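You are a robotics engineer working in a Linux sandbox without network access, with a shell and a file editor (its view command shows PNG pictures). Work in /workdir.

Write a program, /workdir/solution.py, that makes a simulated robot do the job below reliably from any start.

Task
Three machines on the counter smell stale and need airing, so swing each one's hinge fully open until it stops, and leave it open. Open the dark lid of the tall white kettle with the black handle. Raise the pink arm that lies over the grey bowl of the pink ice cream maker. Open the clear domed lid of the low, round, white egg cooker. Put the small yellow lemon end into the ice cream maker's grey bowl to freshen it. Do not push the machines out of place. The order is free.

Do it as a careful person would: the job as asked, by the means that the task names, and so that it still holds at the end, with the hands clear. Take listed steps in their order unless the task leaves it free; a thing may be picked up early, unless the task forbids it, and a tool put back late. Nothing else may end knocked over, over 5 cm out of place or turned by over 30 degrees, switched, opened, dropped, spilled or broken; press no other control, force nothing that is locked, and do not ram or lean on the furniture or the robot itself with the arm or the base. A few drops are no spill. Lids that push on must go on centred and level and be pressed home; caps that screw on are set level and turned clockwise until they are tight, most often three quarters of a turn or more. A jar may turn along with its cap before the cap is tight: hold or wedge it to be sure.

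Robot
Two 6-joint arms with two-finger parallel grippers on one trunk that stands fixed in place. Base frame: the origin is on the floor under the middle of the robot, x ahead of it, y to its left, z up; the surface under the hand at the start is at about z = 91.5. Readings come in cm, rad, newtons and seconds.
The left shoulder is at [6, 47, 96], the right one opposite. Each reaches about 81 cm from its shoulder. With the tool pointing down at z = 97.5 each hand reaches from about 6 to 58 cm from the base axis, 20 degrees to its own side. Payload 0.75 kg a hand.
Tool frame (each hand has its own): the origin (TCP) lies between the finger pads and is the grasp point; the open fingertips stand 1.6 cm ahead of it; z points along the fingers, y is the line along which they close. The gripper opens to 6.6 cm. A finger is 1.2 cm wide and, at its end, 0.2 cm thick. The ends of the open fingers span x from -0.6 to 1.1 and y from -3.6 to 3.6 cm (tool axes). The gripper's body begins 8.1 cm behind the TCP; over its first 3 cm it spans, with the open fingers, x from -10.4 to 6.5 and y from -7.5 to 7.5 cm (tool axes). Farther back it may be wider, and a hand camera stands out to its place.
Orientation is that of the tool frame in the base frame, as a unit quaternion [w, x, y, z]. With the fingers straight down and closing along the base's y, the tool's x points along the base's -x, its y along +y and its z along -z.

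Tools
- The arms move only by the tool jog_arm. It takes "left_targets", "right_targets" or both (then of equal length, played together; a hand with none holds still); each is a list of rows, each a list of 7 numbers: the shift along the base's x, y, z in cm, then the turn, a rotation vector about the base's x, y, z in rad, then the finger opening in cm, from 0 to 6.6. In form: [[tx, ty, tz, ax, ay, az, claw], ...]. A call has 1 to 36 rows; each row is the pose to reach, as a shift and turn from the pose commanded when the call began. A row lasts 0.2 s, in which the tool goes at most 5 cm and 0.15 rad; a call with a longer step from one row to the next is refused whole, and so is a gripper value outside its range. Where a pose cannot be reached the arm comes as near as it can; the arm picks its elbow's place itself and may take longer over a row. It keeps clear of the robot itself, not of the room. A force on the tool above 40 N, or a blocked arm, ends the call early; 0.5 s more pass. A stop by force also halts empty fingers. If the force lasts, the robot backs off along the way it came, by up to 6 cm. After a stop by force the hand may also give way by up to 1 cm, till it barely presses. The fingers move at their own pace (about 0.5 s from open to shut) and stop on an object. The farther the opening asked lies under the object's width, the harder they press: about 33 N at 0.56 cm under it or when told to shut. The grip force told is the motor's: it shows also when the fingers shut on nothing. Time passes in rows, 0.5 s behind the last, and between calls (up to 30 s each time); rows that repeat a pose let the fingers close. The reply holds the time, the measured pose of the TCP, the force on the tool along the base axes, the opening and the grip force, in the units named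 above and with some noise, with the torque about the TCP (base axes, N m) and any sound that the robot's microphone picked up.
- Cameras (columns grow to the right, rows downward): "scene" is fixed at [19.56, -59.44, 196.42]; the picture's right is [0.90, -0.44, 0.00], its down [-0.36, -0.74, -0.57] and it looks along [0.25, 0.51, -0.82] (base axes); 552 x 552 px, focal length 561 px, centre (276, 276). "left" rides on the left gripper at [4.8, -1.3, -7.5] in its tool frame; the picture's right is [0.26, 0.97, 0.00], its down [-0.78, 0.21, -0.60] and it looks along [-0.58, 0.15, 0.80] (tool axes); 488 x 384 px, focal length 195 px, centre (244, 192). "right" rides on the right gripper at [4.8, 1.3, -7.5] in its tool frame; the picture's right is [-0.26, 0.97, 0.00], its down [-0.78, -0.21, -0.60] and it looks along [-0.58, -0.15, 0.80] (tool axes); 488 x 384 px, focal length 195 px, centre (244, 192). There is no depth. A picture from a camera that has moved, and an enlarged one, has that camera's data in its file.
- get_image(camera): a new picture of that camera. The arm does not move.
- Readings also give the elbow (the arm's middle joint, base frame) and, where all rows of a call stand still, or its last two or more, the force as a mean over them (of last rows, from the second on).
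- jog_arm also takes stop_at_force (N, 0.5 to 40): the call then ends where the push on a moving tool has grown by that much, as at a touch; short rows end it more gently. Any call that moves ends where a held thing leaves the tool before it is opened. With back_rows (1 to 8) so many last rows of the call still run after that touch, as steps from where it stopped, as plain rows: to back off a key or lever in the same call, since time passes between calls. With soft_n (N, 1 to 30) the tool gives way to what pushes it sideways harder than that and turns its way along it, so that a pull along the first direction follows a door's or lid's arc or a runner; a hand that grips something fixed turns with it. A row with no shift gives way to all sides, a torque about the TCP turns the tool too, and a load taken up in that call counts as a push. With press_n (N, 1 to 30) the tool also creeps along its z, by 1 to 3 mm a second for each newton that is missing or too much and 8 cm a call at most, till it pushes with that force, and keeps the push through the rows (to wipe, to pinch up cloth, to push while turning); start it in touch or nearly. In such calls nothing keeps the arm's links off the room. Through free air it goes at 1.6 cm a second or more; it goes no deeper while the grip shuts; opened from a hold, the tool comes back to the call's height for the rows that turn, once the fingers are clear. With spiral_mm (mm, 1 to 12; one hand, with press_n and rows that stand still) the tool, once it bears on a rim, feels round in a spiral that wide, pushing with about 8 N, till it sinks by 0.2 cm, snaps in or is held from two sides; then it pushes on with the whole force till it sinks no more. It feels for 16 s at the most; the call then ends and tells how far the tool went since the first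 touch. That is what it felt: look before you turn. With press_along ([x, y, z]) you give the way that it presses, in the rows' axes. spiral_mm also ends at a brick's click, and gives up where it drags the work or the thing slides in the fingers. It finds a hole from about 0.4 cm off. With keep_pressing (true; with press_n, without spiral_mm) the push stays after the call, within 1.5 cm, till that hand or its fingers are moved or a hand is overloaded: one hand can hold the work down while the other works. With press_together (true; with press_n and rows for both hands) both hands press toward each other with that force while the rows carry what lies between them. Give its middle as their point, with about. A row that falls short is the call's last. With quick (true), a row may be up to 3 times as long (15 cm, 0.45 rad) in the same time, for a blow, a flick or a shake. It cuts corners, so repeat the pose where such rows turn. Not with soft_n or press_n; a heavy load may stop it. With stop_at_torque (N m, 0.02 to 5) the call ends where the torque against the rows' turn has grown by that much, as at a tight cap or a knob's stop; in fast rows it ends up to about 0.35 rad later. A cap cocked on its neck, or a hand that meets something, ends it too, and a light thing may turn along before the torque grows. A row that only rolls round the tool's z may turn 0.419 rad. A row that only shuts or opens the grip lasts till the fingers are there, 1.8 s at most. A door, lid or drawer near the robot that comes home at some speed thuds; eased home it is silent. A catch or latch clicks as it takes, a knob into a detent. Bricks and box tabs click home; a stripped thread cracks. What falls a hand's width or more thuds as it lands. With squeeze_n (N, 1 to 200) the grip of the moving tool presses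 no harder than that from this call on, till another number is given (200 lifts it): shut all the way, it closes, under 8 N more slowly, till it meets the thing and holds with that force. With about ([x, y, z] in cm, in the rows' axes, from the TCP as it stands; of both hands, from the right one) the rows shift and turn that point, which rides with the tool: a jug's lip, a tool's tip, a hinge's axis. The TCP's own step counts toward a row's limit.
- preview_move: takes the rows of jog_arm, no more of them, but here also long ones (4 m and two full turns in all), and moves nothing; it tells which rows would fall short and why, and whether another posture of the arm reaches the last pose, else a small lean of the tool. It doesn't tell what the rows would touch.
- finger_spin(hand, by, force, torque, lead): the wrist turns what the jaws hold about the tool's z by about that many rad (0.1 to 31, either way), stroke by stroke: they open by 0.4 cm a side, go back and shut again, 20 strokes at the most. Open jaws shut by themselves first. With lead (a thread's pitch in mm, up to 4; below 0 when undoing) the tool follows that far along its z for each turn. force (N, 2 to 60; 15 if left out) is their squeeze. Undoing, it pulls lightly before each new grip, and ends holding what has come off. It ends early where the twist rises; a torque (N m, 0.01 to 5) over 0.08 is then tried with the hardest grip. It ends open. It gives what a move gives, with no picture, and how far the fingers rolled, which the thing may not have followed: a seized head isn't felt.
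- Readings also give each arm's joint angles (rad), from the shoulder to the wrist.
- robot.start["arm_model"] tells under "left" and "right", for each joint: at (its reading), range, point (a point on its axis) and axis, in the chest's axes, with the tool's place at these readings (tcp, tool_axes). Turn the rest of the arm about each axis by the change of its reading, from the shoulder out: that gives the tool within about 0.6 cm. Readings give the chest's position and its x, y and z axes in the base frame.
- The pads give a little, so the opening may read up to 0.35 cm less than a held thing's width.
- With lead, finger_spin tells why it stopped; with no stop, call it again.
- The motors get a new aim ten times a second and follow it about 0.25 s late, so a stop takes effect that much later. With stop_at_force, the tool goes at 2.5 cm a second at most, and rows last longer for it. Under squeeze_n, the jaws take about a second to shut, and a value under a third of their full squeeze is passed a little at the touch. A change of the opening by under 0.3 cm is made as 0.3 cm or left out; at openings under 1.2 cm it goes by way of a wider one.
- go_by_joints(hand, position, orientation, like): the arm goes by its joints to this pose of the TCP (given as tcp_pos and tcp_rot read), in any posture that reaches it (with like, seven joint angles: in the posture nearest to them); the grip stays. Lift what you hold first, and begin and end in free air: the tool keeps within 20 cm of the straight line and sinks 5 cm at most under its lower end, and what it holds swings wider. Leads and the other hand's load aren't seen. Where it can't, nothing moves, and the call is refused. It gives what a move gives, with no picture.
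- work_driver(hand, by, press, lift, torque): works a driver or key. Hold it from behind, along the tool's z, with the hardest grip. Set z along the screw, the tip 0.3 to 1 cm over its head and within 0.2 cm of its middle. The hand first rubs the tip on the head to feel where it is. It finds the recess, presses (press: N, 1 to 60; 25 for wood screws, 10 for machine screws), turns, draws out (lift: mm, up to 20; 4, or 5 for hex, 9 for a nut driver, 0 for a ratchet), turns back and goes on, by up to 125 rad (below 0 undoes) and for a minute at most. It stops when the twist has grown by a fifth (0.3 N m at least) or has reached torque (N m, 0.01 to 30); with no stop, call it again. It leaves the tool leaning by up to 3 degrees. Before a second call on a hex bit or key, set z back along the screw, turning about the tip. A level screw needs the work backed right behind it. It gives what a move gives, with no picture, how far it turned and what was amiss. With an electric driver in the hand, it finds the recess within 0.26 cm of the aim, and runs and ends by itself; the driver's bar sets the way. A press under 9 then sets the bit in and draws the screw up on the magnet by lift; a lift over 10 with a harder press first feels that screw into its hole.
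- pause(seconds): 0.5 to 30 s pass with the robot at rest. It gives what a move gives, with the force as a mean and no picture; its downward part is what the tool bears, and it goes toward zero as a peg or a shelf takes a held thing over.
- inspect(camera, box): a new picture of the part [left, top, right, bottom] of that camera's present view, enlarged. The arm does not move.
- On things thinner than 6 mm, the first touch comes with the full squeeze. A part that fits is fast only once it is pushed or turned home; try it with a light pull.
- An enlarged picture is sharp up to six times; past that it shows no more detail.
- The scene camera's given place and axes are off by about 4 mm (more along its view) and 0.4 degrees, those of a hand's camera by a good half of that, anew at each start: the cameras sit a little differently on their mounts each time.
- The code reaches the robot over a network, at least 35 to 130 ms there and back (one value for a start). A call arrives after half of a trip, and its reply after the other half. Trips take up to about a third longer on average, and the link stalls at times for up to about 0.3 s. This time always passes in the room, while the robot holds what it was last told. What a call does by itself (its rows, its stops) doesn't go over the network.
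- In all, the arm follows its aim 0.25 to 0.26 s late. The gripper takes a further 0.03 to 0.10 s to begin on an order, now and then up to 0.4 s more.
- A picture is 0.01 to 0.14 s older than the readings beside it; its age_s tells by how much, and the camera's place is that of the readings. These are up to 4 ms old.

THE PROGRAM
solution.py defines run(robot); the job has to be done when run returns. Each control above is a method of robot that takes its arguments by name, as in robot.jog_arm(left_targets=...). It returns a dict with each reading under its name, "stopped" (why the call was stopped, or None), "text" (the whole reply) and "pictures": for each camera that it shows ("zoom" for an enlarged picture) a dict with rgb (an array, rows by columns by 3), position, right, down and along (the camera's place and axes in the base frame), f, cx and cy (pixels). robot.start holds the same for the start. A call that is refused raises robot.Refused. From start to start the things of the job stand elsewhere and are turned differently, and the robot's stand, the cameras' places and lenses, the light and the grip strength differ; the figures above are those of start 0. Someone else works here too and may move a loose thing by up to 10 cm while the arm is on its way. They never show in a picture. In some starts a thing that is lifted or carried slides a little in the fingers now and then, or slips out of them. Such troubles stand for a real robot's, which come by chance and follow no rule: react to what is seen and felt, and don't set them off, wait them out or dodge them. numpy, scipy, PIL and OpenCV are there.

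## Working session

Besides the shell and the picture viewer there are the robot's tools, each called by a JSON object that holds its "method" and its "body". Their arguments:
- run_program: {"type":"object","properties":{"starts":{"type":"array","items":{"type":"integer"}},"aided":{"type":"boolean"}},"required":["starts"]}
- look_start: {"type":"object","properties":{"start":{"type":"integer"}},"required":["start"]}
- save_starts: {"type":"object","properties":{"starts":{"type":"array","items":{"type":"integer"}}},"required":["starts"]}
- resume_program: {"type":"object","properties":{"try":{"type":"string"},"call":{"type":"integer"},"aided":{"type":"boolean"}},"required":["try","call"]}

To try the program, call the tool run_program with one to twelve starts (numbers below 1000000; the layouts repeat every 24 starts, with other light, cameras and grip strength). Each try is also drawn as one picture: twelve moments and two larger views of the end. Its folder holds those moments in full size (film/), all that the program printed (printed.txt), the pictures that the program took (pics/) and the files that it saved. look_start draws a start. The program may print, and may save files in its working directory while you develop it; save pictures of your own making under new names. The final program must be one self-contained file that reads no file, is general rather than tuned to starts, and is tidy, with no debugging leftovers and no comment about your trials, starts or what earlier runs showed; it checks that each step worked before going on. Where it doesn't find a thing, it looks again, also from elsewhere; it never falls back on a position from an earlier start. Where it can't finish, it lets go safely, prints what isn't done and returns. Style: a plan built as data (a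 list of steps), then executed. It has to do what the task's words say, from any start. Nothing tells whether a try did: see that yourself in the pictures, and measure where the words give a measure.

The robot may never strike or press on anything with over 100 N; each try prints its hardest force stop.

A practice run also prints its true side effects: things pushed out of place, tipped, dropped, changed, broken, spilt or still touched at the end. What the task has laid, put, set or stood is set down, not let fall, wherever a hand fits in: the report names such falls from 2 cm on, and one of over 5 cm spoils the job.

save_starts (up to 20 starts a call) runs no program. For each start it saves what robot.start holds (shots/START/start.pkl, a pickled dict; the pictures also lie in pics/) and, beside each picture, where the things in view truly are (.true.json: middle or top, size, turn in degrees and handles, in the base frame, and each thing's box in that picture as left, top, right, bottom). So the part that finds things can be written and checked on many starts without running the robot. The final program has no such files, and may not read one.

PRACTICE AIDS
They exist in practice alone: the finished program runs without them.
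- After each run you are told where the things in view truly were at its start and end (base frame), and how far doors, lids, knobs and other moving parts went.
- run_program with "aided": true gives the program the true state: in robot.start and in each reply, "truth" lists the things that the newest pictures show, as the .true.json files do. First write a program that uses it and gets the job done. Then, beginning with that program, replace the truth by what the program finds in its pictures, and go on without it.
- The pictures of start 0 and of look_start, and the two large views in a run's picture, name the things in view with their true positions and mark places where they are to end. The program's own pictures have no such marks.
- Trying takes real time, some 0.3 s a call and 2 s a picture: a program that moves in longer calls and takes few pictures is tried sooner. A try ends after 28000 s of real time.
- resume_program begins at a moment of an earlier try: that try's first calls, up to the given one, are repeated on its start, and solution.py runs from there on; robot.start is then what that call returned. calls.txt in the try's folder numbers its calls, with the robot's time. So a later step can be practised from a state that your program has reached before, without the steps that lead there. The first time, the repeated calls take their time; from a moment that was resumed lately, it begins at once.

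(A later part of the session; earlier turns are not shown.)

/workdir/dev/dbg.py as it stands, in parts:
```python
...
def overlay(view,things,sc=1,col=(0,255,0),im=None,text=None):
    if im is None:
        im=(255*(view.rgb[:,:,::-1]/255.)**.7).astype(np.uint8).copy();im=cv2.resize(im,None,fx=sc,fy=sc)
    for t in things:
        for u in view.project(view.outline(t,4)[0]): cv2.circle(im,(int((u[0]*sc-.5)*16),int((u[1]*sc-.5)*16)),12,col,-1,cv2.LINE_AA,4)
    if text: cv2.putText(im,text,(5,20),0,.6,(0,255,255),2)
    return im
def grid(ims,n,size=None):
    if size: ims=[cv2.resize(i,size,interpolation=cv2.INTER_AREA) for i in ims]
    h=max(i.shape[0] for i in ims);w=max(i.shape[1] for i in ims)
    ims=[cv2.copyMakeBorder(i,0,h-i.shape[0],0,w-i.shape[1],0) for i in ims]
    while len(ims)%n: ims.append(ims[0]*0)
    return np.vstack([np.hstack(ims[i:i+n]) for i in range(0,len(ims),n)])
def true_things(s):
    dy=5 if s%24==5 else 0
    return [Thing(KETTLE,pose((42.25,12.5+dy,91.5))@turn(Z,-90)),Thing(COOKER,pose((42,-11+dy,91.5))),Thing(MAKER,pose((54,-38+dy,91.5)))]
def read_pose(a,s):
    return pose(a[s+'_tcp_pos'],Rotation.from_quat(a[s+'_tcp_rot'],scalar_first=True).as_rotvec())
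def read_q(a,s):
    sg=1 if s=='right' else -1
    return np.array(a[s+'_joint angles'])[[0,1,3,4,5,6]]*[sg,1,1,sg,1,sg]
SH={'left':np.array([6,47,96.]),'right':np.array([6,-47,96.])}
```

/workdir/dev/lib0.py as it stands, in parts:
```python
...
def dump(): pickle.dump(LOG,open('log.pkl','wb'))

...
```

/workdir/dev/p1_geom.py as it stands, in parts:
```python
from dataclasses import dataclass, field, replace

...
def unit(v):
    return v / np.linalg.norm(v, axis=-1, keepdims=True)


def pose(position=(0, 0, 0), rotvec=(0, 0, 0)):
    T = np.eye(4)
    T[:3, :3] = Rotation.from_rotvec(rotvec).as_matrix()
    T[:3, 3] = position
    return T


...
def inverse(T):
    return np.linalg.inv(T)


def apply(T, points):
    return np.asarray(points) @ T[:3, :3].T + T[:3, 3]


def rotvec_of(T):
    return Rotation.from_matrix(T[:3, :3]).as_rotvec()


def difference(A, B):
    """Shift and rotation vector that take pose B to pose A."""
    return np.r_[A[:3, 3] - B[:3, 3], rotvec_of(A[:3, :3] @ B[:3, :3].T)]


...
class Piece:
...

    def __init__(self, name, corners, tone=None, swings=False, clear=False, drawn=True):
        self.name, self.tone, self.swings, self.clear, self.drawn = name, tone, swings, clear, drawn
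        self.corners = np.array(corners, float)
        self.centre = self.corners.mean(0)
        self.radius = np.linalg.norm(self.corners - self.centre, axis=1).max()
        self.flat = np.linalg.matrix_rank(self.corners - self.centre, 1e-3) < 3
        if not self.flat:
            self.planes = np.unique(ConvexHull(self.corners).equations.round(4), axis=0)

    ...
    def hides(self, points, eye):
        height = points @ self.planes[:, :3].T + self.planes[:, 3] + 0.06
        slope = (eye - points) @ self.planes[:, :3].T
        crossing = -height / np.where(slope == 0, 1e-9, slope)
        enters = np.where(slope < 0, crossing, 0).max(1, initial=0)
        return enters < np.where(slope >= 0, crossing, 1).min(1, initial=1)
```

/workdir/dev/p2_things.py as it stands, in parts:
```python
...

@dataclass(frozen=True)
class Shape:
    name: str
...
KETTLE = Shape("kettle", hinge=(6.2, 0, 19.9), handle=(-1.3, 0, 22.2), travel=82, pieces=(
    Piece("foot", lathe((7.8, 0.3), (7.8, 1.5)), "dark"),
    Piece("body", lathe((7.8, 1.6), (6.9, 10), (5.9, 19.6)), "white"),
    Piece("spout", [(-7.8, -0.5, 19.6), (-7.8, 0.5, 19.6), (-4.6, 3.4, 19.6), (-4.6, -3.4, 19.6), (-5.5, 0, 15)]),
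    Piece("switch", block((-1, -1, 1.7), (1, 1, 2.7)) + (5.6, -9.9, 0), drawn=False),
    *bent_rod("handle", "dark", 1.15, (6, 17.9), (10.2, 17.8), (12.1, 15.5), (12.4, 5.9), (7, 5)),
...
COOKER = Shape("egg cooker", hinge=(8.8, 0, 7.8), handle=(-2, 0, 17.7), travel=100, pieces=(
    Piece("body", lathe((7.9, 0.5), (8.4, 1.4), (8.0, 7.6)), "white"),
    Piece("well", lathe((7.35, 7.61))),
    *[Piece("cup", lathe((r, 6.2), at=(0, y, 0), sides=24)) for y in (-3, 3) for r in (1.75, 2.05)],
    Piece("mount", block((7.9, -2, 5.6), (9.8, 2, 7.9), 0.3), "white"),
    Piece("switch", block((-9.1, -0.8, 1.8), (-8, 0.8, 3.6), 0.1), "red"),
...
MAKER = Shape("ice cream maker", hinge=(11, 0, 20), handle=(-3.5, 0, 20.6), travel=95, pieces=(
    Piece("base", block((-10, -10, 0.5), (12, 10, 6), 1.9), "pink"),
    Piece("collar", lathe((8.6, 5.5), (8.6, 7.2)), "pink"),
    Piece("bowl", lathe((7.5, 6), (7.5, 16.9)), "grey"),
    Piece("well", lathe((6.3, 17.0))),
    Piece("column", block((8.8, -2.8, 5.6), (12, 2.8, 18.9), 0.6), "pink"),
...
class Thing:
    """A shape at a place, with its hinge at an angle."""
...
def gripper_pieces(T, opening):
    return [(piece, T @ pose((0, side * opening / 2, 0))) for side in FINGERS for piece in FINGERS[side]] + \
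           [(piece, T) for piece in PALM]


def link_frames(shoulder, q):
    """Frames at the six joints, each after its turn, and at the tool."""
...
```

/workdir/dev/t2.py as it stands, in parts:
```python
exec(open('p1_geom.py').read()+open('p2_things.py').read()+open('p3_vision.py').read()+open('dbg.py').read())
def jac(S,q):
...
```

View /workdir/view/z.png

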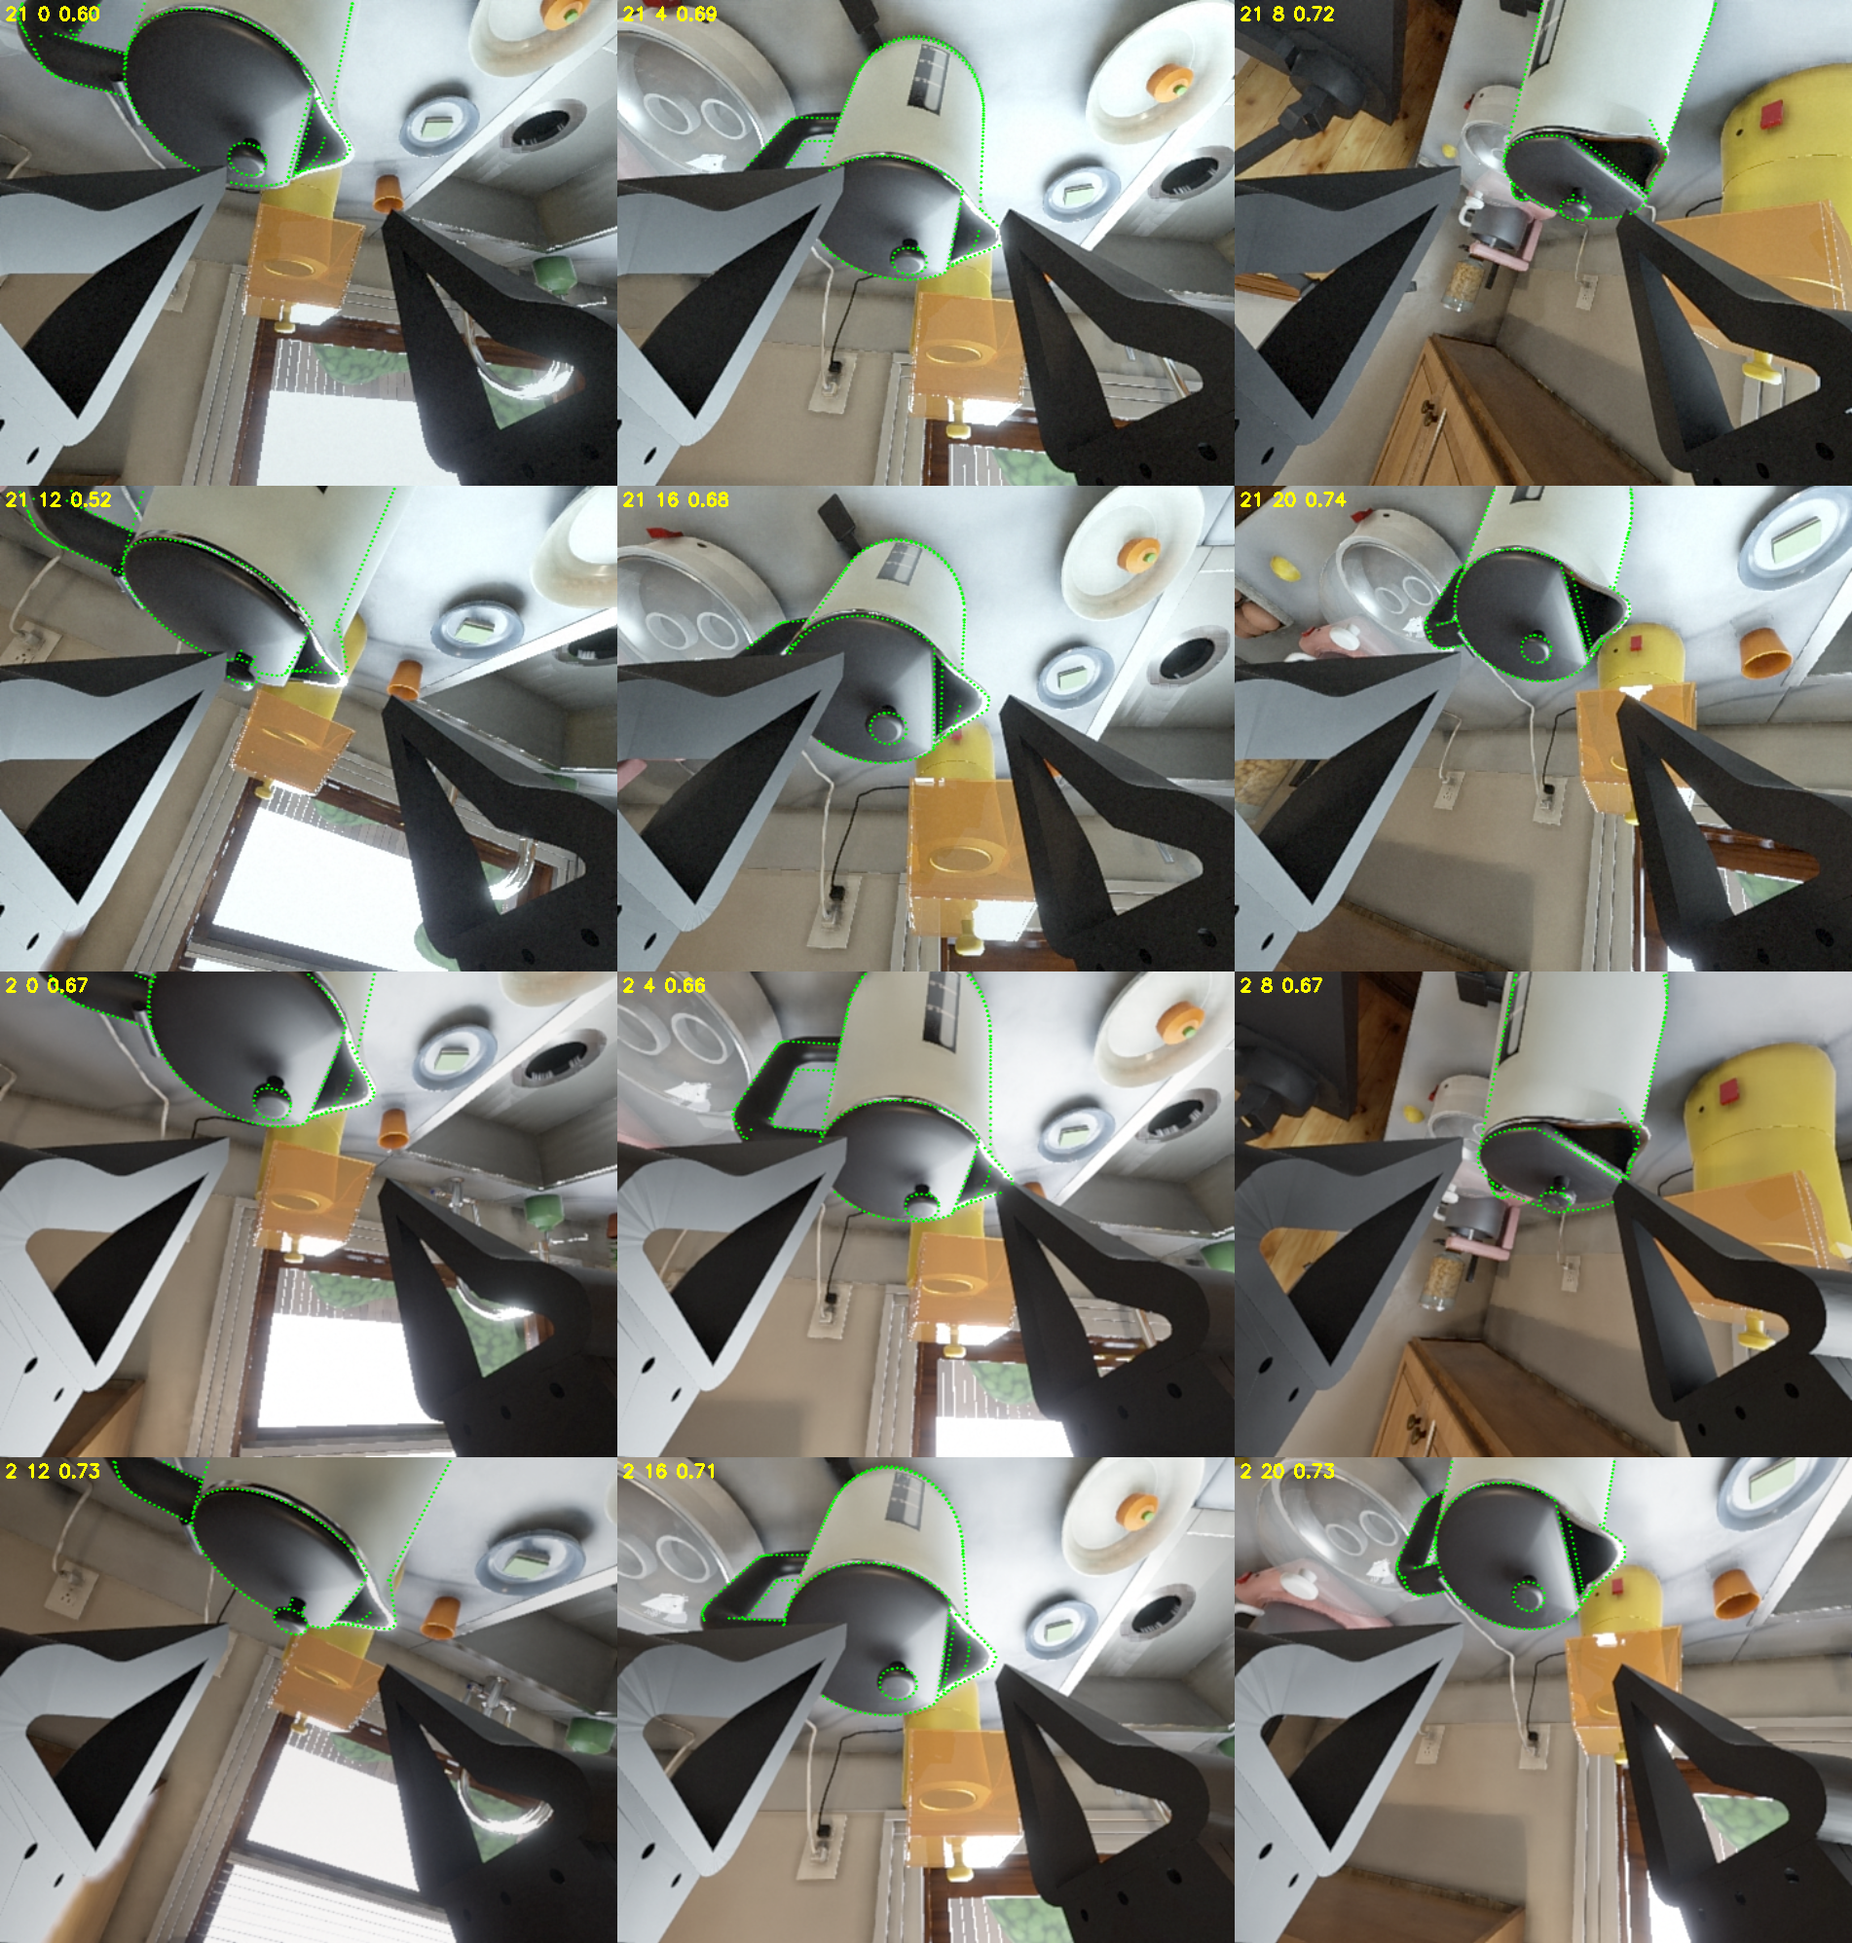

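```bash
cd /workdir/dev; mkdir -p old; cp p1_geom.py p2_things.py p3_vision.py dbg.py old/
python3 - <<'EOF'
s=open('p1_geom.py').read()
s=s.replace("    T[:3, :3] = Rotation.from_rotvec(rotvec).as_matrix()\n","    T[:3, :3] = cv2.Rodrigues(np.array(rotvec, float))[0]\n")
s=s.replace("from dataclasses import dataclass, field, replace","from dataclasses import dataclass, replace")
open('p1_geom.py','w').write(s)
EOF
cat > p3_vision.py <<'EOF'


# ------------------------------------------------------------------ vision

class View:
    """A picture, its camera, and the pieces that may stand in its way."""

    def __init__(self, picture, blockers=()):
        self.rgb, self.blockers = np.asarray(picture["rgb"], np.float32), list(blockers)
        self.f, self.centre = picture["f"], np.array([picture["cx"], picture["cy"]])
        self.size = np.array(self.rgb.shape[1::-1])
        axes = np.column_stack([picture[k] for k in ("right", "down", "along")])
        self.frame = self.told_frame = pose(picture["position"], rotvec_of(axes))
        self.soft = cv2.GaussianBlur(np.sqrt(self.rgb + 8), (0, 0), 1.0)
        gy, gx = np.gradient(self.soft, axis=(0, 1))
        xx, yy, xy = (gx * gx).sum(2), (gy * gy).sum(2), (gx * gy).sum(2)
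        self.grain = np.dstack([xx - yy, 2 * xy]) / (xx + yy + 0.15 ** 2)[..., None]

    @property
    def eye(self):
        return self.frame[:3, 3]

    def depth(self, points):
        return (points - self.eye) @ self.frame[:3, 2]

    def project(self, points):
        local = (points - self.eye) @ self.frame[:3, :3]
        return self.centre + self.f * local[..., :2] / np.maximum(local[..., 2:], 0.2)

    def onto_level(self, pixels, z):
        rays = np.concatenate([(pixels - self.centre) / self.f, np.ones_like(pixels[..., :1])], -1)
        rays = rays @ self.frame[:3, :3].T
        return self.eye + rays * (z - self.eye[2]) / rays[..., 2:]

    def shows(self, pixels):
        return ((pixels > 2) & (pixels < self.size - 2)).all(-1)

    def lookup(self, image, pixels):
        index = np.clip(pixels, 0, self.size - 1).astype(int)
        return image[index[..., 1], index[..., 0]]

    def unhidden(self, points, blockers):
        seen = self.shows(self.project(points))
        rays = unit(points - self.eye)
        for piece, T in blockers:
            if piece.flat or piece.clear:
                continue
            sight = apply(T, piece.centre) - self.eye
            near = seen & (sight @ sight - (rays @ sight) ** 2 < piece.radius ** 2)
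            if near.any():
                back = inverse(T)
                seen[near] = ~piece.hides(apply(back, points[near]), apply(back, self.eye))
        return seen

    def outline(self, thing, spacing=4, others=()):
        """Visible outline points of a thing, their normals in the picture, and which of them swing."""
        placed, found = thing.placed(), [(np.zeros((0, 3)), np.zeros((0, 2)), np.zeros(0, bool))]
        for piece, T in placed:
            corners = apply(T, piece.corners)
            corners = corners[self.depth(corners) > 0.5]
            if not piece.drawn or len(corners) < 3:
                continue
            pixels = self.project(corners)
            a = cv2.convexHull(pixels.astype(np.float32), returnPoints=False)[:, 0]
            b = np.roll(a, -1)
            sides = pixels[b] - pixels[a]
            lengths = np.linalg.norm(sides, axis=1) + 1e-9
            starts = np.r_[0, np.cumsum(lengths)]
            along = np.arange(spacing / 2, min(starts[-1], 4000), spacing)
            k = np.searchsorted(starts, along) - 1
            points = corners[a[k]] + (corners[b[k]] - corners[a[k]]) * ((along - starts[k]) / lengths[k])[:, None]
            seen = self.unhidden(points, [p for p in placed if p[0] is not piece and p[0].name != piece.within])
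            normals = sides[k, ::-1] * (1, -1) / lengths[k, None]
            found.append((points[seen], normals[seen], np.full(seen.sum(), piece.swings)))
        points, normals, swings = [np.concatenate(column) for column in zip(*found)]
        seen = self.unhidden(points, self.blockers + [p for other in others for p in other.placed()])
        return points[seen], normals[seen], swings[seen]

    def agreement(self, pixels, normals, blur):
        """Mean, over the last axis of points, of how well the picture's edges run along an outline."""
        grain = self.lookup(cv2.GaussianBlur(self.grain, (0, 0), blur), pixels)
        along = grain[..., 0] * (normals[:, 0] ** 2 - normals[:, 1] ** 2) + grain[..., 1] * 2 * normals.prod(1)
        return (along * self.shows(pixels)).sum(-1) / max(len(normals), 1)

    def edge_offsets(self, pixels, normals, reach):
        """Distance along each normal to the likeliest edge, and its weight."""
        steps = np.arange(-reach - 1, reach + 1.01, 0.5)
        line = pixels[:, None] + normals[:, None] * steps[:, None] - 0.5
        colours = np.stack([map_coordinates(self.soft[..., c], [line[..., 1], line[..., 0]], order=1, mode="nearest")
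                            for c in range(3)], -1)
        slope = np.linalg.norm(np.gradient(colours, axis=1), axis=2)
        before, middle, after = slope[:, :-2], slope[:, 1:-1], slope[:, 2:]
        peaks = np.where((middle >= before) & (middle > after), middle, 0)
        best = np.arange(len(pixels)), np.argmax(np.sqrt(peaks) * np.exp(-(steps[1:-1] / reach) ** 2), 1)
        fine = 0.25 * (after - before)[best] / np.maximum((2 * middle - before - after)[best], 1e-6)
        return steps[1:-1][best[1]] + fine.clip(-0.25, 0.25), np.minimum(peaks[best] / 0.12, 1) ** 2


@dataclass
class Match:
    """A state that lays outlines on a picture's edges, and how well each outline lies."""
    mean: np.ndarray
    spread: np.ndarray
    merit: float = -1
    scores: dict = None


class Belief:
    """A Kalman filter over the machines' places and the errors of joints and cameras."""

    def __init__(self):
        self.mean, self.spread, self.slots = np.zeros(0), np.zeros((0, 0)), {}

    def __getitem__(self, name):
        return self.mean[self.slots[name]]

    def reset(self, name, deviations, values=0):
        if name not in self.slots:
            self.slots[name] = np.arange(len(deviations)) + len(self.mean)
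            self.mean, self.spread = np.pad(self.mean, (0, len(deviations))), np.pad(self.spread, (0, len(deviations)))
        slot = self.slots[name]
        self.mean[slot], self.spread[slot], self.spread[:, slot] = values, 0, 0
        self.loosen(name, deviations)

    def loosen(self, name, deviations):
        self.spread[self.slots[name], self.slots[name]] += np.square(deviations) + 1e-10

    def thing(self, shape, state=None):
        x, y, yaw, angle = (self.mean if state is None else state)[self.slots[shape.name]]
        return Thing(shape, pose((x, y, COUNTER), Z * np.radians(yaw)), angle)

    def outlines(self, view, camera, shapes, state, spacing):
        """Outline pixels of the shapes, their normals, their owners, and their motion with the state."""
        view.frame = camera(state)
        things = [self.thing(shape, state) for shape in shapes]
        parts, normals, owners = [], [], []
        for thing in things:
            points, across, swings = view.outline(thing, spacing, [t for t in things if t is not thing])
            parts.append((apply(inverse(thing.frame), points[~swings]), apply(inverse(thing.lid_frame), points[swings])))
            normals += [across[~swings], across[swings]]
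            owners += [(thing.shape.name, flag) for flag in sorted(swings)]

        def pixels_at(state):
            view.frame = camera(state)
            moved = [self.thing(shape, state) for shape in shapes]
            return view.project(np.vstack([np.vstack([apply(t.frame, body), apply(t.lid_frame, lid)])
                                           for t, (body, lid) in zip(moved, parts)]))

        nearby = np.stack([pixels_at(state + step) for step in 1e-5 * np.eye(len(state))], -1)
        pixels = pixels_at(state)
        return pixels, np.vstack(normals), owners, (nearby - pixels[..., None]) / 1e-5

    def refine(self, view, camera, shapes, state):
        """Pull the outlines onto the picture's edges, weighed against what is believed."""
        prior = inverse(self.spread)
        for reach in (7, 5, 4, 3, 2.5):
            pixels, normals, owners, motion = self.outlines(view, camera, shapes, state, 4)
            if len(pixels) < 12:
                return Match(self.mean, self.spread, scores={})
            offsets, strength = view.edge_offsets(pixels, normals, reach)
            J, change = np.einsum("ni,nij->nj", normals, motion), np.zeros(len(state))
            for _ in range(4):
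                weight = 0.25 * strength / (1 + ((offsets - J @ change) / (0.35 * reach)) ** 2)
                certainty = J.T @ (J * weight[:, None]) + prior
                change = np.linalg.solve(certainty, J.T @ (weight * offsets) - prior @ (state - self.mean))
            state = state + change
        hits = strength * np.exp(-(offsets - J @ change) ** 2 / 2)
        scores = {owner: hits[[o == owner for o in owners]] for owner in set(owners)}
        surprise = (state - self.mean) @ prior @ (state - self.mean)
        return Match(state, inverse(certainty), hits.mean() - 0.002 * surprise,
                     {owner: own.sum() / max(len(own), 12) for owner, own in scores.items()})

    def match(self, view, camera, shapes, tries=3):
        """The likeliest state in view of a picture."""
        pixels, normals, _, motion = self.outlines(view, camera, shapes, self.mean, 8)
        steps = np.random.default_rng(0).normal(size=(3000, len(self.mean))) @ np.linalg.cholesky(self.spread).T * 1.3
        shifts = np.tensordot(steps, motion, (1, 2))
        merit = view.agreement(pixels + shifts, normals, 2)
        starts, taken = [self.mean], 0 * pixels
        for _ in range(tries):
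            merit[np.linalg.norm(shifts - taken, axis=2).sum(1) <= 4 * len(pixels)] = -1
            if merit.max() > 0:
                starts.append(self.mean + steps[merit.argmax()])
                taken = shifts[merit.argmax()]
        return max((self.refine(view, camera, shapes, start) for start in starts), key=lambda m: m.merit)
EOF
python3 - <<'EOF'
s=open('/workdir/dev/p1_geom.py').read()
s=s.replace("clear=False, drawn=True):","clear=False, drawn=True, within=None):").replace("        self.corners = np.array(corners, float)","        self.corners, self.within = np.array(corners, float), within")
open('/workdir/dev/p1_geom.py','w').write(s)
s=open('/workdir/dev/p2_things.py').read()
s=s.replace("at=(0, y, 0), sides=24)) for y","at=(0, y, 0), sides=24), within=\"body\") for y")
s=s.replace("@dataclass(frozen=True)\nclass Shape:","COUNTER = 91.5\n\n\n@dataclass(frozen=True)\nclass Shape:")
open('/workdir/dev/p2_things.py','w').write(s)
EOF
cat > base.py <<'EOF'
exec(''.join(open('/workdir/dev/'+f).read() for f in('p1_geom.py','p2_things.py','p3_vision.py','dbg.py')))
MACHINES=(KETTLE,COOKER,MAKER)
def new_belief(s,dev=(.02,.02,.2,.01)):
    b=Belief()
    for side in('left','right'):
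        b.reset(side,np.radians([2,1.5,1.5,4,3,4]));b.reset(side+' camera',[.2]*3+[.005]*3)
    b.reset('jitter',[.08]*3+[.004]*3)
    for t,yaw in zip(true_things(s),(-90,0,0)): b.reset(t.shape.name,dev,[*t.frame[:2,3],yaw,0])
    return b
def hand_camera(b,view,side,q):
    S=SH[side];T=link_frames(S,q)[-1];mount=inverse(T)@view.told_frame
    def cam(x):
        e=x[b.slots[side+' camera']]+x[b.slots['jitter']]
        return link_frames(S,q+x[b.slots[side]])[-1]@mount@pose(e[:3],e[3:])
    return cam
EOF
cat > t5.py <<'EOF'
exec(open('base.py').read())
s=int(sys.argv[1]);L=pickle.load(open(f'../runs/007_start{s}/log.pkl','rb'))
b=new_belief(s);ims=[];out=[]
for i,l in enumerate(L):
    side=l['side'];T=read_pose(l['a'],side);q=read_q(l['a'],side);t0=time.time()
    Tt=link_frames(SH[side],q+b[side])[-1]
    v=View(l['p']);cam=hand_camera(b,v,side,q)
    b.reset('jitter',[.08]*3+[.004]*3)
    v.blockers=gripper_pieces(cam(b.mean)@inverse(v.told_frame)@T,6.6)
    m=b.match(v,cam,MACHINES)
    before=cam(b.mean);b.mean,b.spread=m.mean,m.spread;v.frame=cam(b.mean);d=difference(v.frame,before)
    print(i,side,l['t'][:5],'%.2f'%m.merit,' '.join('%s%d:%.2f'%(k[0][0],k[1],x) for k,x in sorted(m.scores.items())),d[:3],np.degrees(d[3:]),np.degrees(b[side]).round(1),'%.1fs'%(time.time()-t0))
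    v.blockers=gripper_pieces(cam(b.mean)@inverse(v.told_frame)@T,6.6)
    ims.append(overlay(v,[b.thing(x) for x in MACHINES],text=str(i)));out.append(v.frame)
pickle.dump(out,open(f'cams{s}.pkl','wb'))
cv2.imwrite(f'../view/z{s}.png',grid(ims[::3][:16],4))
EOF
OMP_NUM_THREADS=1 python3 t5.py 21 | cut -c1-190
```

```text
0 left kettl 0.50 e0:0.25 e1:0.03 i0:0.02 k0:0.44 k1:0.68 [ 1.38  1.2  -0.41] [-0.66  5.29  1.29] [ 4.2  0.5 -0.2 -5.3  1.5  1.6] 0.5s
1 left kettl 0.57 e0:0.47 e1:0.65 k0:0.66 k1:0.66 [-0.36 -0.44  0.01] [1.57 1.41 0.77] [ 3.5  0.3  0.1 -4.2  2.6  0.5] 0.6s
2 left kettl 0.49 e0:0.55 e1:0.67 i0:0.54 k0:0.39 k1:0.72 [-0.02 -0.29 -0.09] [-1.56  0.95  0.99] [ 3.6  0.2  0.2 -5.3  2.6 -0.1] 0.6s
3 left kettl 0.53 e0:0.66 e1:0.59 i0:0.53 k0:0.60 k1:0.51 [-0.08 -0.01 -0.05] [ 0.59 -0.13  1.73] [ 3.4  0.4 -0.1 -4.8  3.1 -0.8] 0.6s
4 left kettl 0.63 e0:0.73 e1:0.55 i0:0.47 k0:0.57 k1:0.73 [-0.01  0.   -0.08] [ 0.03 -0.17  0.99] [ 3.3  0.5 -0.1 -4.6  3.1 -1.1] 0.5s
5 left kettl 0.59 e0:0.64 e1:0.48 i0:0.61 k0:0.55 k1:0.72 [-0.1   0.11  0.02] [ 0.21 -0.09  0.76] [ 3.2  0.5 -0.3 -4.4  3.3 -1.3] 0.5s
6 left kettl 0.53 e0:0.44 e1:0.34 k0:0.52 k1:0.70 [-0.03 -0.19 -0.05] [-0.27 -0.47  0.74] [ 3.2  0.7 -0.6 -4.3  3.5 -1.4] 0.5s
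7 left kettl 0.70 e0:0.66 e1:0.68 i0:0.68 k0:0.69 k1:0.84 [-0.01  0.08 -0.09] [-0.32  0.14  0.15] [ 3.2  0.7 -0.4 -4.3  3.4 -1.5] 0.5s
8 left kettl 0.65 e0:0.65 e1:0.70 i0:0.81 i1:0.83 k0:0.56 k1:0.68 [-0.02 -0.16 -0.17] [ 0.3   0.8  -0.07] [ 3.   0.6 -0.2 -4.1  3.4 -1.7] 0.6s
9 left kettl 0.70 e0:0.76 e1:0.51 i0:0.55 i1:0.48 k0:0.70 k1:0.78 [-0.06 -0.1   0.01] [ 0.24 -0.16  0.47] [ 2.9  0.5 -0.1 -4.1  3.3 -1.8] 0.6s
10 left kettl 0.59 e0:0.49 e1:0.55 i0:0.41 k0:0.64 k1:0.74 [-0.01  0.04 -0.02] [-0.39 -0.41  0.52] [ 2.8  0.5 -0.2 -4.   3.4 -1.9] 0.6s
11 left kettl 0.65 e0:0.65 e1:0.60 i0:0.79 i1:0.44 k0:0.60 k1:0.76 [-0.02 -0.03 -0.13] [-0.32  0.41  0.05] [ 2.8  0.5 -0.1 -4.   3.4 -2. ] 0.6s
12 left kettl 0.66 i0:0.02 k0:0.67 k1:0.72 [ 0.23 -0.16  0.05] [-0.43 -0.11 -0.08] [ 2.9  0.6 -0.3 -4.   3.5 -2. ] 0.5s
13 left kettl 0.63 e0:0.65 e1:0.53 i0:0.51 k0:0.62 k1:0.68 [-0.06  0.    0.01] [ 0.35 -0.06  0.21] [ 2.9  0.6 -0.3 -3.9  3.5 -2. ] 0.6s
14 left kettl 0.63 e0:0.62 e1:0.55 i0:0.76 k0:0.61 k1:0.75 [-0.04 -0.02 -0.04] [-0.58  0.13 -0.08] [ 2.9  0.6 -0.3 -4.   3.5 -2.1] 0.7s
15 left kettl 0.75 e0:0.56 e1:0.68 i0:0.79 i1:0.93 k0:0.75 k1:0.81 [ 0.08 -0.03 -0.02] [-0.22 -0.23  0.43] [ 2.8  0.5 -0.3 -4.   3.4 -2.1] 0.6s
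16 left kettl 0.65 e0:0.75 e1:0.56 k0:0.64 k1:0.57 [-0.07 -0.1  -0.01] [ 0.4  -0.05  0.22] [ 2.8  0.6 -0.3 -3.9  3.4 -2.1] 0.6s
17 left kettl 0.64 e0:0.67 e1:0.59 i0:0.79 k0:0.55 k1:0.75 [ 0.04 -0.06 -0.09] [-0.48  0.06  0.22] [ 2.8  0.6 -0.3 -4.   3.4 -2.2] 0.7s
18 left kettl 0.74 e0:0.83 e1:0.60 i0:0.22 k0:0.74 k1:0.76 [0.01 0.   0.01] [ 0.44 -0.12  0.17] [ 2.8  0.5 -0.3 -3.9  3.4 -2.2] 0.6s
19 left kettl 0.63 e0:0.71 e1:0.57 k0:0.51 k1:0.74 [ 0.02 -0.18 -0.04] [-0.32  0.05  0.18] [ 2.8  0.6 -0.3 -4.   3.4 -2.2] 0.7s
20 left kettl 0.65 e0:0.64 e1:0.53 i0:0.70 k0:0.63 k1:0.76 [-0.04 -0.   -0.06] [-0.04  0.09  0.1 ] [ 2.8  0.6 -0.3 -4.   3.4 -2.2] 0.7s
21 left kettl 0.70 e0:0.75 e1:0.74 i0:0.39 k0:0.57 k1:0.80 [ 0.02 -0.03 -0.08] [-0.41 -0.29  0.19] [ 2.8  0.6 -0.3 -4.   3.4 -2.3] 0.7s
22 right egg c 0.67 e0:0.64 e1:0.60 i0:0.70 i1:0.94 k0:0.68 k1:0.15 [ 0.28 -0.15  0.2 ] [-1.39 -0.97  1.03] [-0.1  0.1 -0.3 -0.5  0.  -1.8] 0.7s
23 right egg c 0.73 e0:0.72 e1:0.66 i0:0.85 k0:0.74 [-0.01  0.12 -0.1 ] [-0.5   0.04 -0.58] [ 0.2  0.2 -0.1 -1.   0.2 -1.2] 0.7s
24 right egg c 0.65 e0:0.68 e1:0.63 i0:0.45 k0:0.65 k1:0.46 [-0.12  0.03 -0.  ] [-0.24 -0.27  0.18] [ 0.2  0.1  0.  -1.2  0.1 -1.2] 0.7s
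25 right egg c 0.70 e0:0.68 e1:0.61 i0:0.86 i1:0.33 k0:0.66 [-0.01  0.06 -0.05] [ 0.02  0.14 -0.19] [ 0.3  0.   0.1 -1.3  0.2 -1.1] 0.9s
26 right egg c 0.70 e0:0.68 e1:0.52 i0:0.90 i1:0.68 k0:0.75 [-0.05 -0.03 -0.03] [0.11 0.11 0.13] [ 0.4 -0.   0.2 -1.3  0.  -1. ] 0.9s
27 right egg c 0.67 e0:0.67 e1:0.69 i0:0.76 k0:0.54 k1:0.77 [-0.23  0.07  0.01] [ 0.21 -0.07  0.01] [ 0.5  0.2 -0.1 -1.4  0.  -0.8] 0.8s
28 right egg c 0.69 e0:0.75 e1:0.65 i0:0.85 k0:0.55 k1:0.24 [0.01 0.01 0.05] [0.09 0.02 0.02] [ 0.5  0.3 -0.1 -1.3  0.  -0.9] 0.8s
29 right egg c 0.65 e0:0.69 e1:0.65 i0:0.80 k0:0.51 [-0.11 -0.01  0.16] [ 0.32 -0.12  0.05] [ 0.6  0.2 -0.1 -1.4 -0.  -0.7] 0.8s
30 right egg c 0.65 e0:0.66 e1:0.69 i0:0.72 i1:0.86 k0:0.49 k1:0.32 [-0.04 -0.    0.04] [ 0.07 -0.01  0.04] [ 0.6  0.2 -0.  -1.5 -0.  -0.7] 0.9s
31 right egg c 0.65 e0:0.61 e1:0.58 i0:0.78 i1:0.56 k0:0.75 [ 0.07  0.04 -0.07] [-0.03  0.12 -0.03] [ 0.6  0.2 -0.1 -1.5  0.  -0.7] 0.8s
32 right egg c 0.66 e0:0.61 e1:0.62 i0:0.78 i1:0.53 k0:0.62 [-0.01  0.06  0.01] [-0.02 -0.05 -0.04] [ 0.6  0.2 -0.1 -1.5  0.  -0.7] 0.8s
33 right ice c 0.73 i0:0.72 i1:0.88 [-0.01 -0.01 -0.15] [-0.05  0.22 -0.09] [ 0.6  0.2 -0.1 -1.4 -0.  -0.7] 0.6s
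34 right ice c 0.73 e0:0.69 e1:0.38 i0:0.80 i1:0.92 k0:0.66 [-0.04  0.07 -0.06] [0.05 0.19 0.05] [ 0.6  0.2 -0.  -1.4  0.  -0.7] 0.8s
35 right ice c 0.73 e0:0.71 e1:0.71 i0:0.75 i1:0.88 k0:0.71 [-0.08  0.07 -0.09] [ 0.21 -0.06 -0.  ] [ 0.6  0.1  0.1 -1.4  0.  -0.7] 0.9s
36 right ice c 0.76 e0:0.57 e1:0.63 i0:0.80 i1:0.83 [-0.02  0.05 -0.08] [ 0.03  0.11 -0.11] [ 0.6  0.1  0.1 -1.4  0.  -0.7] 0.7s
37 right ice c 0.83 i0:0.81 i1:0.92 [-0.05  0.06 -0.04] [-0.04  0.11  0.15] [ 0.7  0.1  0.1 -1.4  0.  -0.7] 0.6s
38 right ice c 0.73 e0:0.66 e1:0.56 i0:0.77 i1:0.89 k0:0.42 [-0.01  0.03 -0.06] [0.14 0.04 0.03] [ 0.7  0.1  0.1 -1.4  0.  -0.7] 0.7s
39 right ice c 0.76 e0:0.63 e1:0.39 i0:0.84 i1:0.89 [-0.04 -0.03 -0.01] [ 0.19  0.03 -0.07] [ 0.7  0.1  0.1 -1.4  0.  -0.7] 0.6s
40 right ice c 0.77 e0:0.74 e1:0.76 i0:0.77 i1:0.85 [-0.01 -0.04 -0.02] [-0.07 -0.1   0.2 ] [ 0.6  0.1  0.  -1.4  0.1 -0.7] 0.7s
41 right ice c 0.81 e0:0.77 e1:0.68 i0:0.81 i1:0.92 [-0.    0.01 -0.03] [-0.02  0.11  0.11] [ 0.6  0.1  0.  -1.4  0.1 -0.7] 0.7s
42 right ice c 0.75 e0:0.72 e1:0.38 i0:0.78 i1:0.89 [-0.03  0.02 -0.03] [ 0.15  0.11 -0.09] [ 0.6  0.1  0.1 -1.4  0.1 -0.7] 0.6s
43 right ice c 0.80 i0:0.79 i1:0.89 [-0.01  0.05 -0.03] [-0.01  0.13  0.02] [ 0.6  0.1  0.1 -1.4  0.1 -0.7] 0.6s
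```

```bash
cd /workdir/dev; python3 - <<'EOF'
s=open('p3_vision.py').read()
i=s.index("    def match(self")
s=s[:i]+'''    def match(self, view, camera, shapes, tries=3):
        """The likeliest state in view of a picture: a random search that narrows, then a fine fit."""
        pixels, normals, _, motion = self.outlines(view, camera, shapes, self.mean, 8)
        chance, root = np.random.default_rng(0), np.linalg.cholesky(self.spread)
        draws = np.zeros((1, len(root)))
        for scatter, blur, keep in ((1.4, 5, 150), (0.6, 3.5, 100), (0.3, 2.5, 60), (0.15, 1.5, 300)):
            draws = draws[chance.integers(len(draws), size=2500)]
            draws = draws + scatter * chance.normal(size=draws.shape)
            shifts = np.tensordot(draws, motion @ root, (1, 2))
            best = np.argsort(-view.agreement(pixels + shifts, normals, blur))[:keep]
            draws, shifts = draws[best], shifts[best]
        starts, taken = [self.mean], 0 * pixels
        for _ in range(tries):
            apart = np.linalg.norm(shifts - taken, axis=2).sum(1) > 3 * len(pixels)
            draws, shifts = draws[apart], shifts[apart]
            if len(draws):
                starts.append(self.mean + root @ draws[0])
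                taken = shifts[0]
        return max((self.refine(view, camera, shapes, start) for start in starts), key=lambda m: m.merit)
'''
open('p3_vision.py','w').write(s)
EOF
cat > t6.py <<'EOF'
exec(open('base.py').read())
s=int(sys.argv[1]);L=pickle.load(open(f'../runs/007_start{s}/log.pkl','rb'))
def look(b,l):
    side=l['side'];T=read_pose(l['a'],side);q=read_q(l['a'],side)
    v=View(l['p']);cam=hand_camera(b,v,side,q);b.reset('jitter',[.08]*3+[.004]*3)
    v.blockers=gripper_pieces(cam(b.mean)@inverse(v.told_frame)@T,6.6)
    m=b.match(v,cam,MACHINES);b.mean,b.spread=m.mean,m.spread
    return m,cam(b.mean),cam
b=new_belief(s)
for l in L[::-1]: look(b,l)
print(np.degrees(b['left']),b['left camera'],np.degrees(b['right']),b['right camera'])
cams=[]
for i,l in enumerate(L):
    b.reset('jitter',[.08]*3+[.004]*3);ref=hand_camera(b,View(l['p']),l['side'],read_q(l['a'],l['side']))(b.mean);cams.append(ref)
    t0=time.time();m,c,_=look(new_belief(s),l);d=difference(c,ref)
    print(i,'%.2f'%m.merit,d[:3],np.degrees(d[3:]),'%.1fs'%(time.time()-t0)) if np.linalg.norm(d[:3])>.4 or np.linalg.norm(d[3:])>.02 else None
pickle.dump(cams,open(f'cams{s}.pkl','wb'))
EOF
export OMP_NUM_THREADS=1; python3 t6.py 21 > o21.txt & python3 t6.py 2 > o2.txt; wait; cat o21.txt o2.txt
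```

```text
[ 2.64  0.75 -0.71 -3.8   3.66 -2.56] [ 0.12  0.17  0.53  0.   -0.01 -0.01] [ 0.63  0.15 -0.01 -1.38  0.13 -0.73] [-0.13  0.06  0.03  0.    0.    0.  ]
0 0.63 [ 0.11 -0.38 -0.04] [ 0.52 -0.23  0.26] 0.5s
3 0.63 [-0.38  0.26  0.33] [ 0.04 -0.32  0.1 ] 0.6s
5 0.59 [-0.5   0.13  0.18] [ 0.47 -0.71  0.05] 0.6s
10 0.60 [-0.23  0.27 -0.14] [-0.35 -1.1  -0.17] 0.6s
12 0.56 [ 0.62 -0.77 -1.1 ] [ 0.39 -3.11  2.58] 0.7s
13 0.63 [-0.27  0.44  0.32] [-0.09 -0.43 -0.12] 0.8s
16 0.68 [-0.31  0.27  0.1 ] [ 0.1  -0.66 -0.18] 0.8s
17 0.59 [-0.34  0.62 -0.03] [-0.72 -0.22 -0.04] 1.0s
33 0.78 [-0.16  0.01 -0.38] [-0.33 -0.37  0.12] 0.7s
[-1.87  1.53 -1.03  5.41  0.99 -7.1 ] [-0.14  0.13  0.11 -0.    0.    0.  ] [ 1.44 -0.11  0.18 -3.66 -0.13  0.64] [ 0.11  0.05  0.11 -0.   -0.   -0.  ]
0 0.66 [0.01 0.3  0.02] [-0.55  0.19 -0.99] 0.5s
3 0.59 [-0.51  0.08 -0.12] [-0.18 -1.61 -0.53] 0.6s
4 0.56 [-0.24  0.12  0.32] [-0.23 -0.35  0.6 ] 0.6s
5 0.62 [-0.41  0.11  0.41] [-0.22 -0.59  0.61] 0.6s
12 0.73 [ 0.18  0.57 -0.09] [ 0.03  0.29 -1.76] 0.5s
13 0.61 [-0.35  0.03  0.57] [-0.14 -0.39  0.52] 0.8s
15 0.70 [-0.11 -0.14  0.39] [ 0.34 -0.13  0.24] 0.8s
17 0.59 [ 0.13  0.07 -0.47] [-0.3  -0.58 -0.47] 0.9s
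20 0.65 [-0.05  0.19 -0.38] [-0.82 -0.57 -0.47] 0.9s
26 0.66 [0.42 0.35 0.55] [-0.61  1.21 -0.42] 0.9s
31 0.58 [0.25 0.18 0.29] [-0.47  0.48 -0.19] 0.9s
33 0.71 [-0.27 -0.   -0.38] [-0.45 -0.49  0.08] 0.7s
```

```bash
cd /workdir/dev; cat > t7.py <<'EOF'
exec(open('base.py').read())
ims=[]
for s,idx in ((2,(4,8,13,17)),(21,(3,5,10,17))):
    L=pickle.load(open(f'../runs/007_start{s}/log.pkl','rb'));C=pickle.load(open(f'cams{s}.pkl','rb'))
    for i in idx:
        v=View(L[i]['p']);v.frame=C[i];t=true_things(s)[0]
        u=v.project(v.outline(t)[0]);c=(u.min(0)+u.max(0))/2;r=125
        x0=int(np.clip(c[0]-r,0,488-2*r));y0=int(np.clip(c[1]-r,0,384-2*r))
        im=overlay(v,[t],sc=2.4);ims.append(im[int(y0*2.4):int(y0*2.4)+600,int(x0*2.4):int(x0*2.4)+600])
cv2.imwrite('../view/z.png',grid(ims,3))
EOF
OMP_NUM_THREADS=1 python3 t7.py
```

```text
(no output)
```

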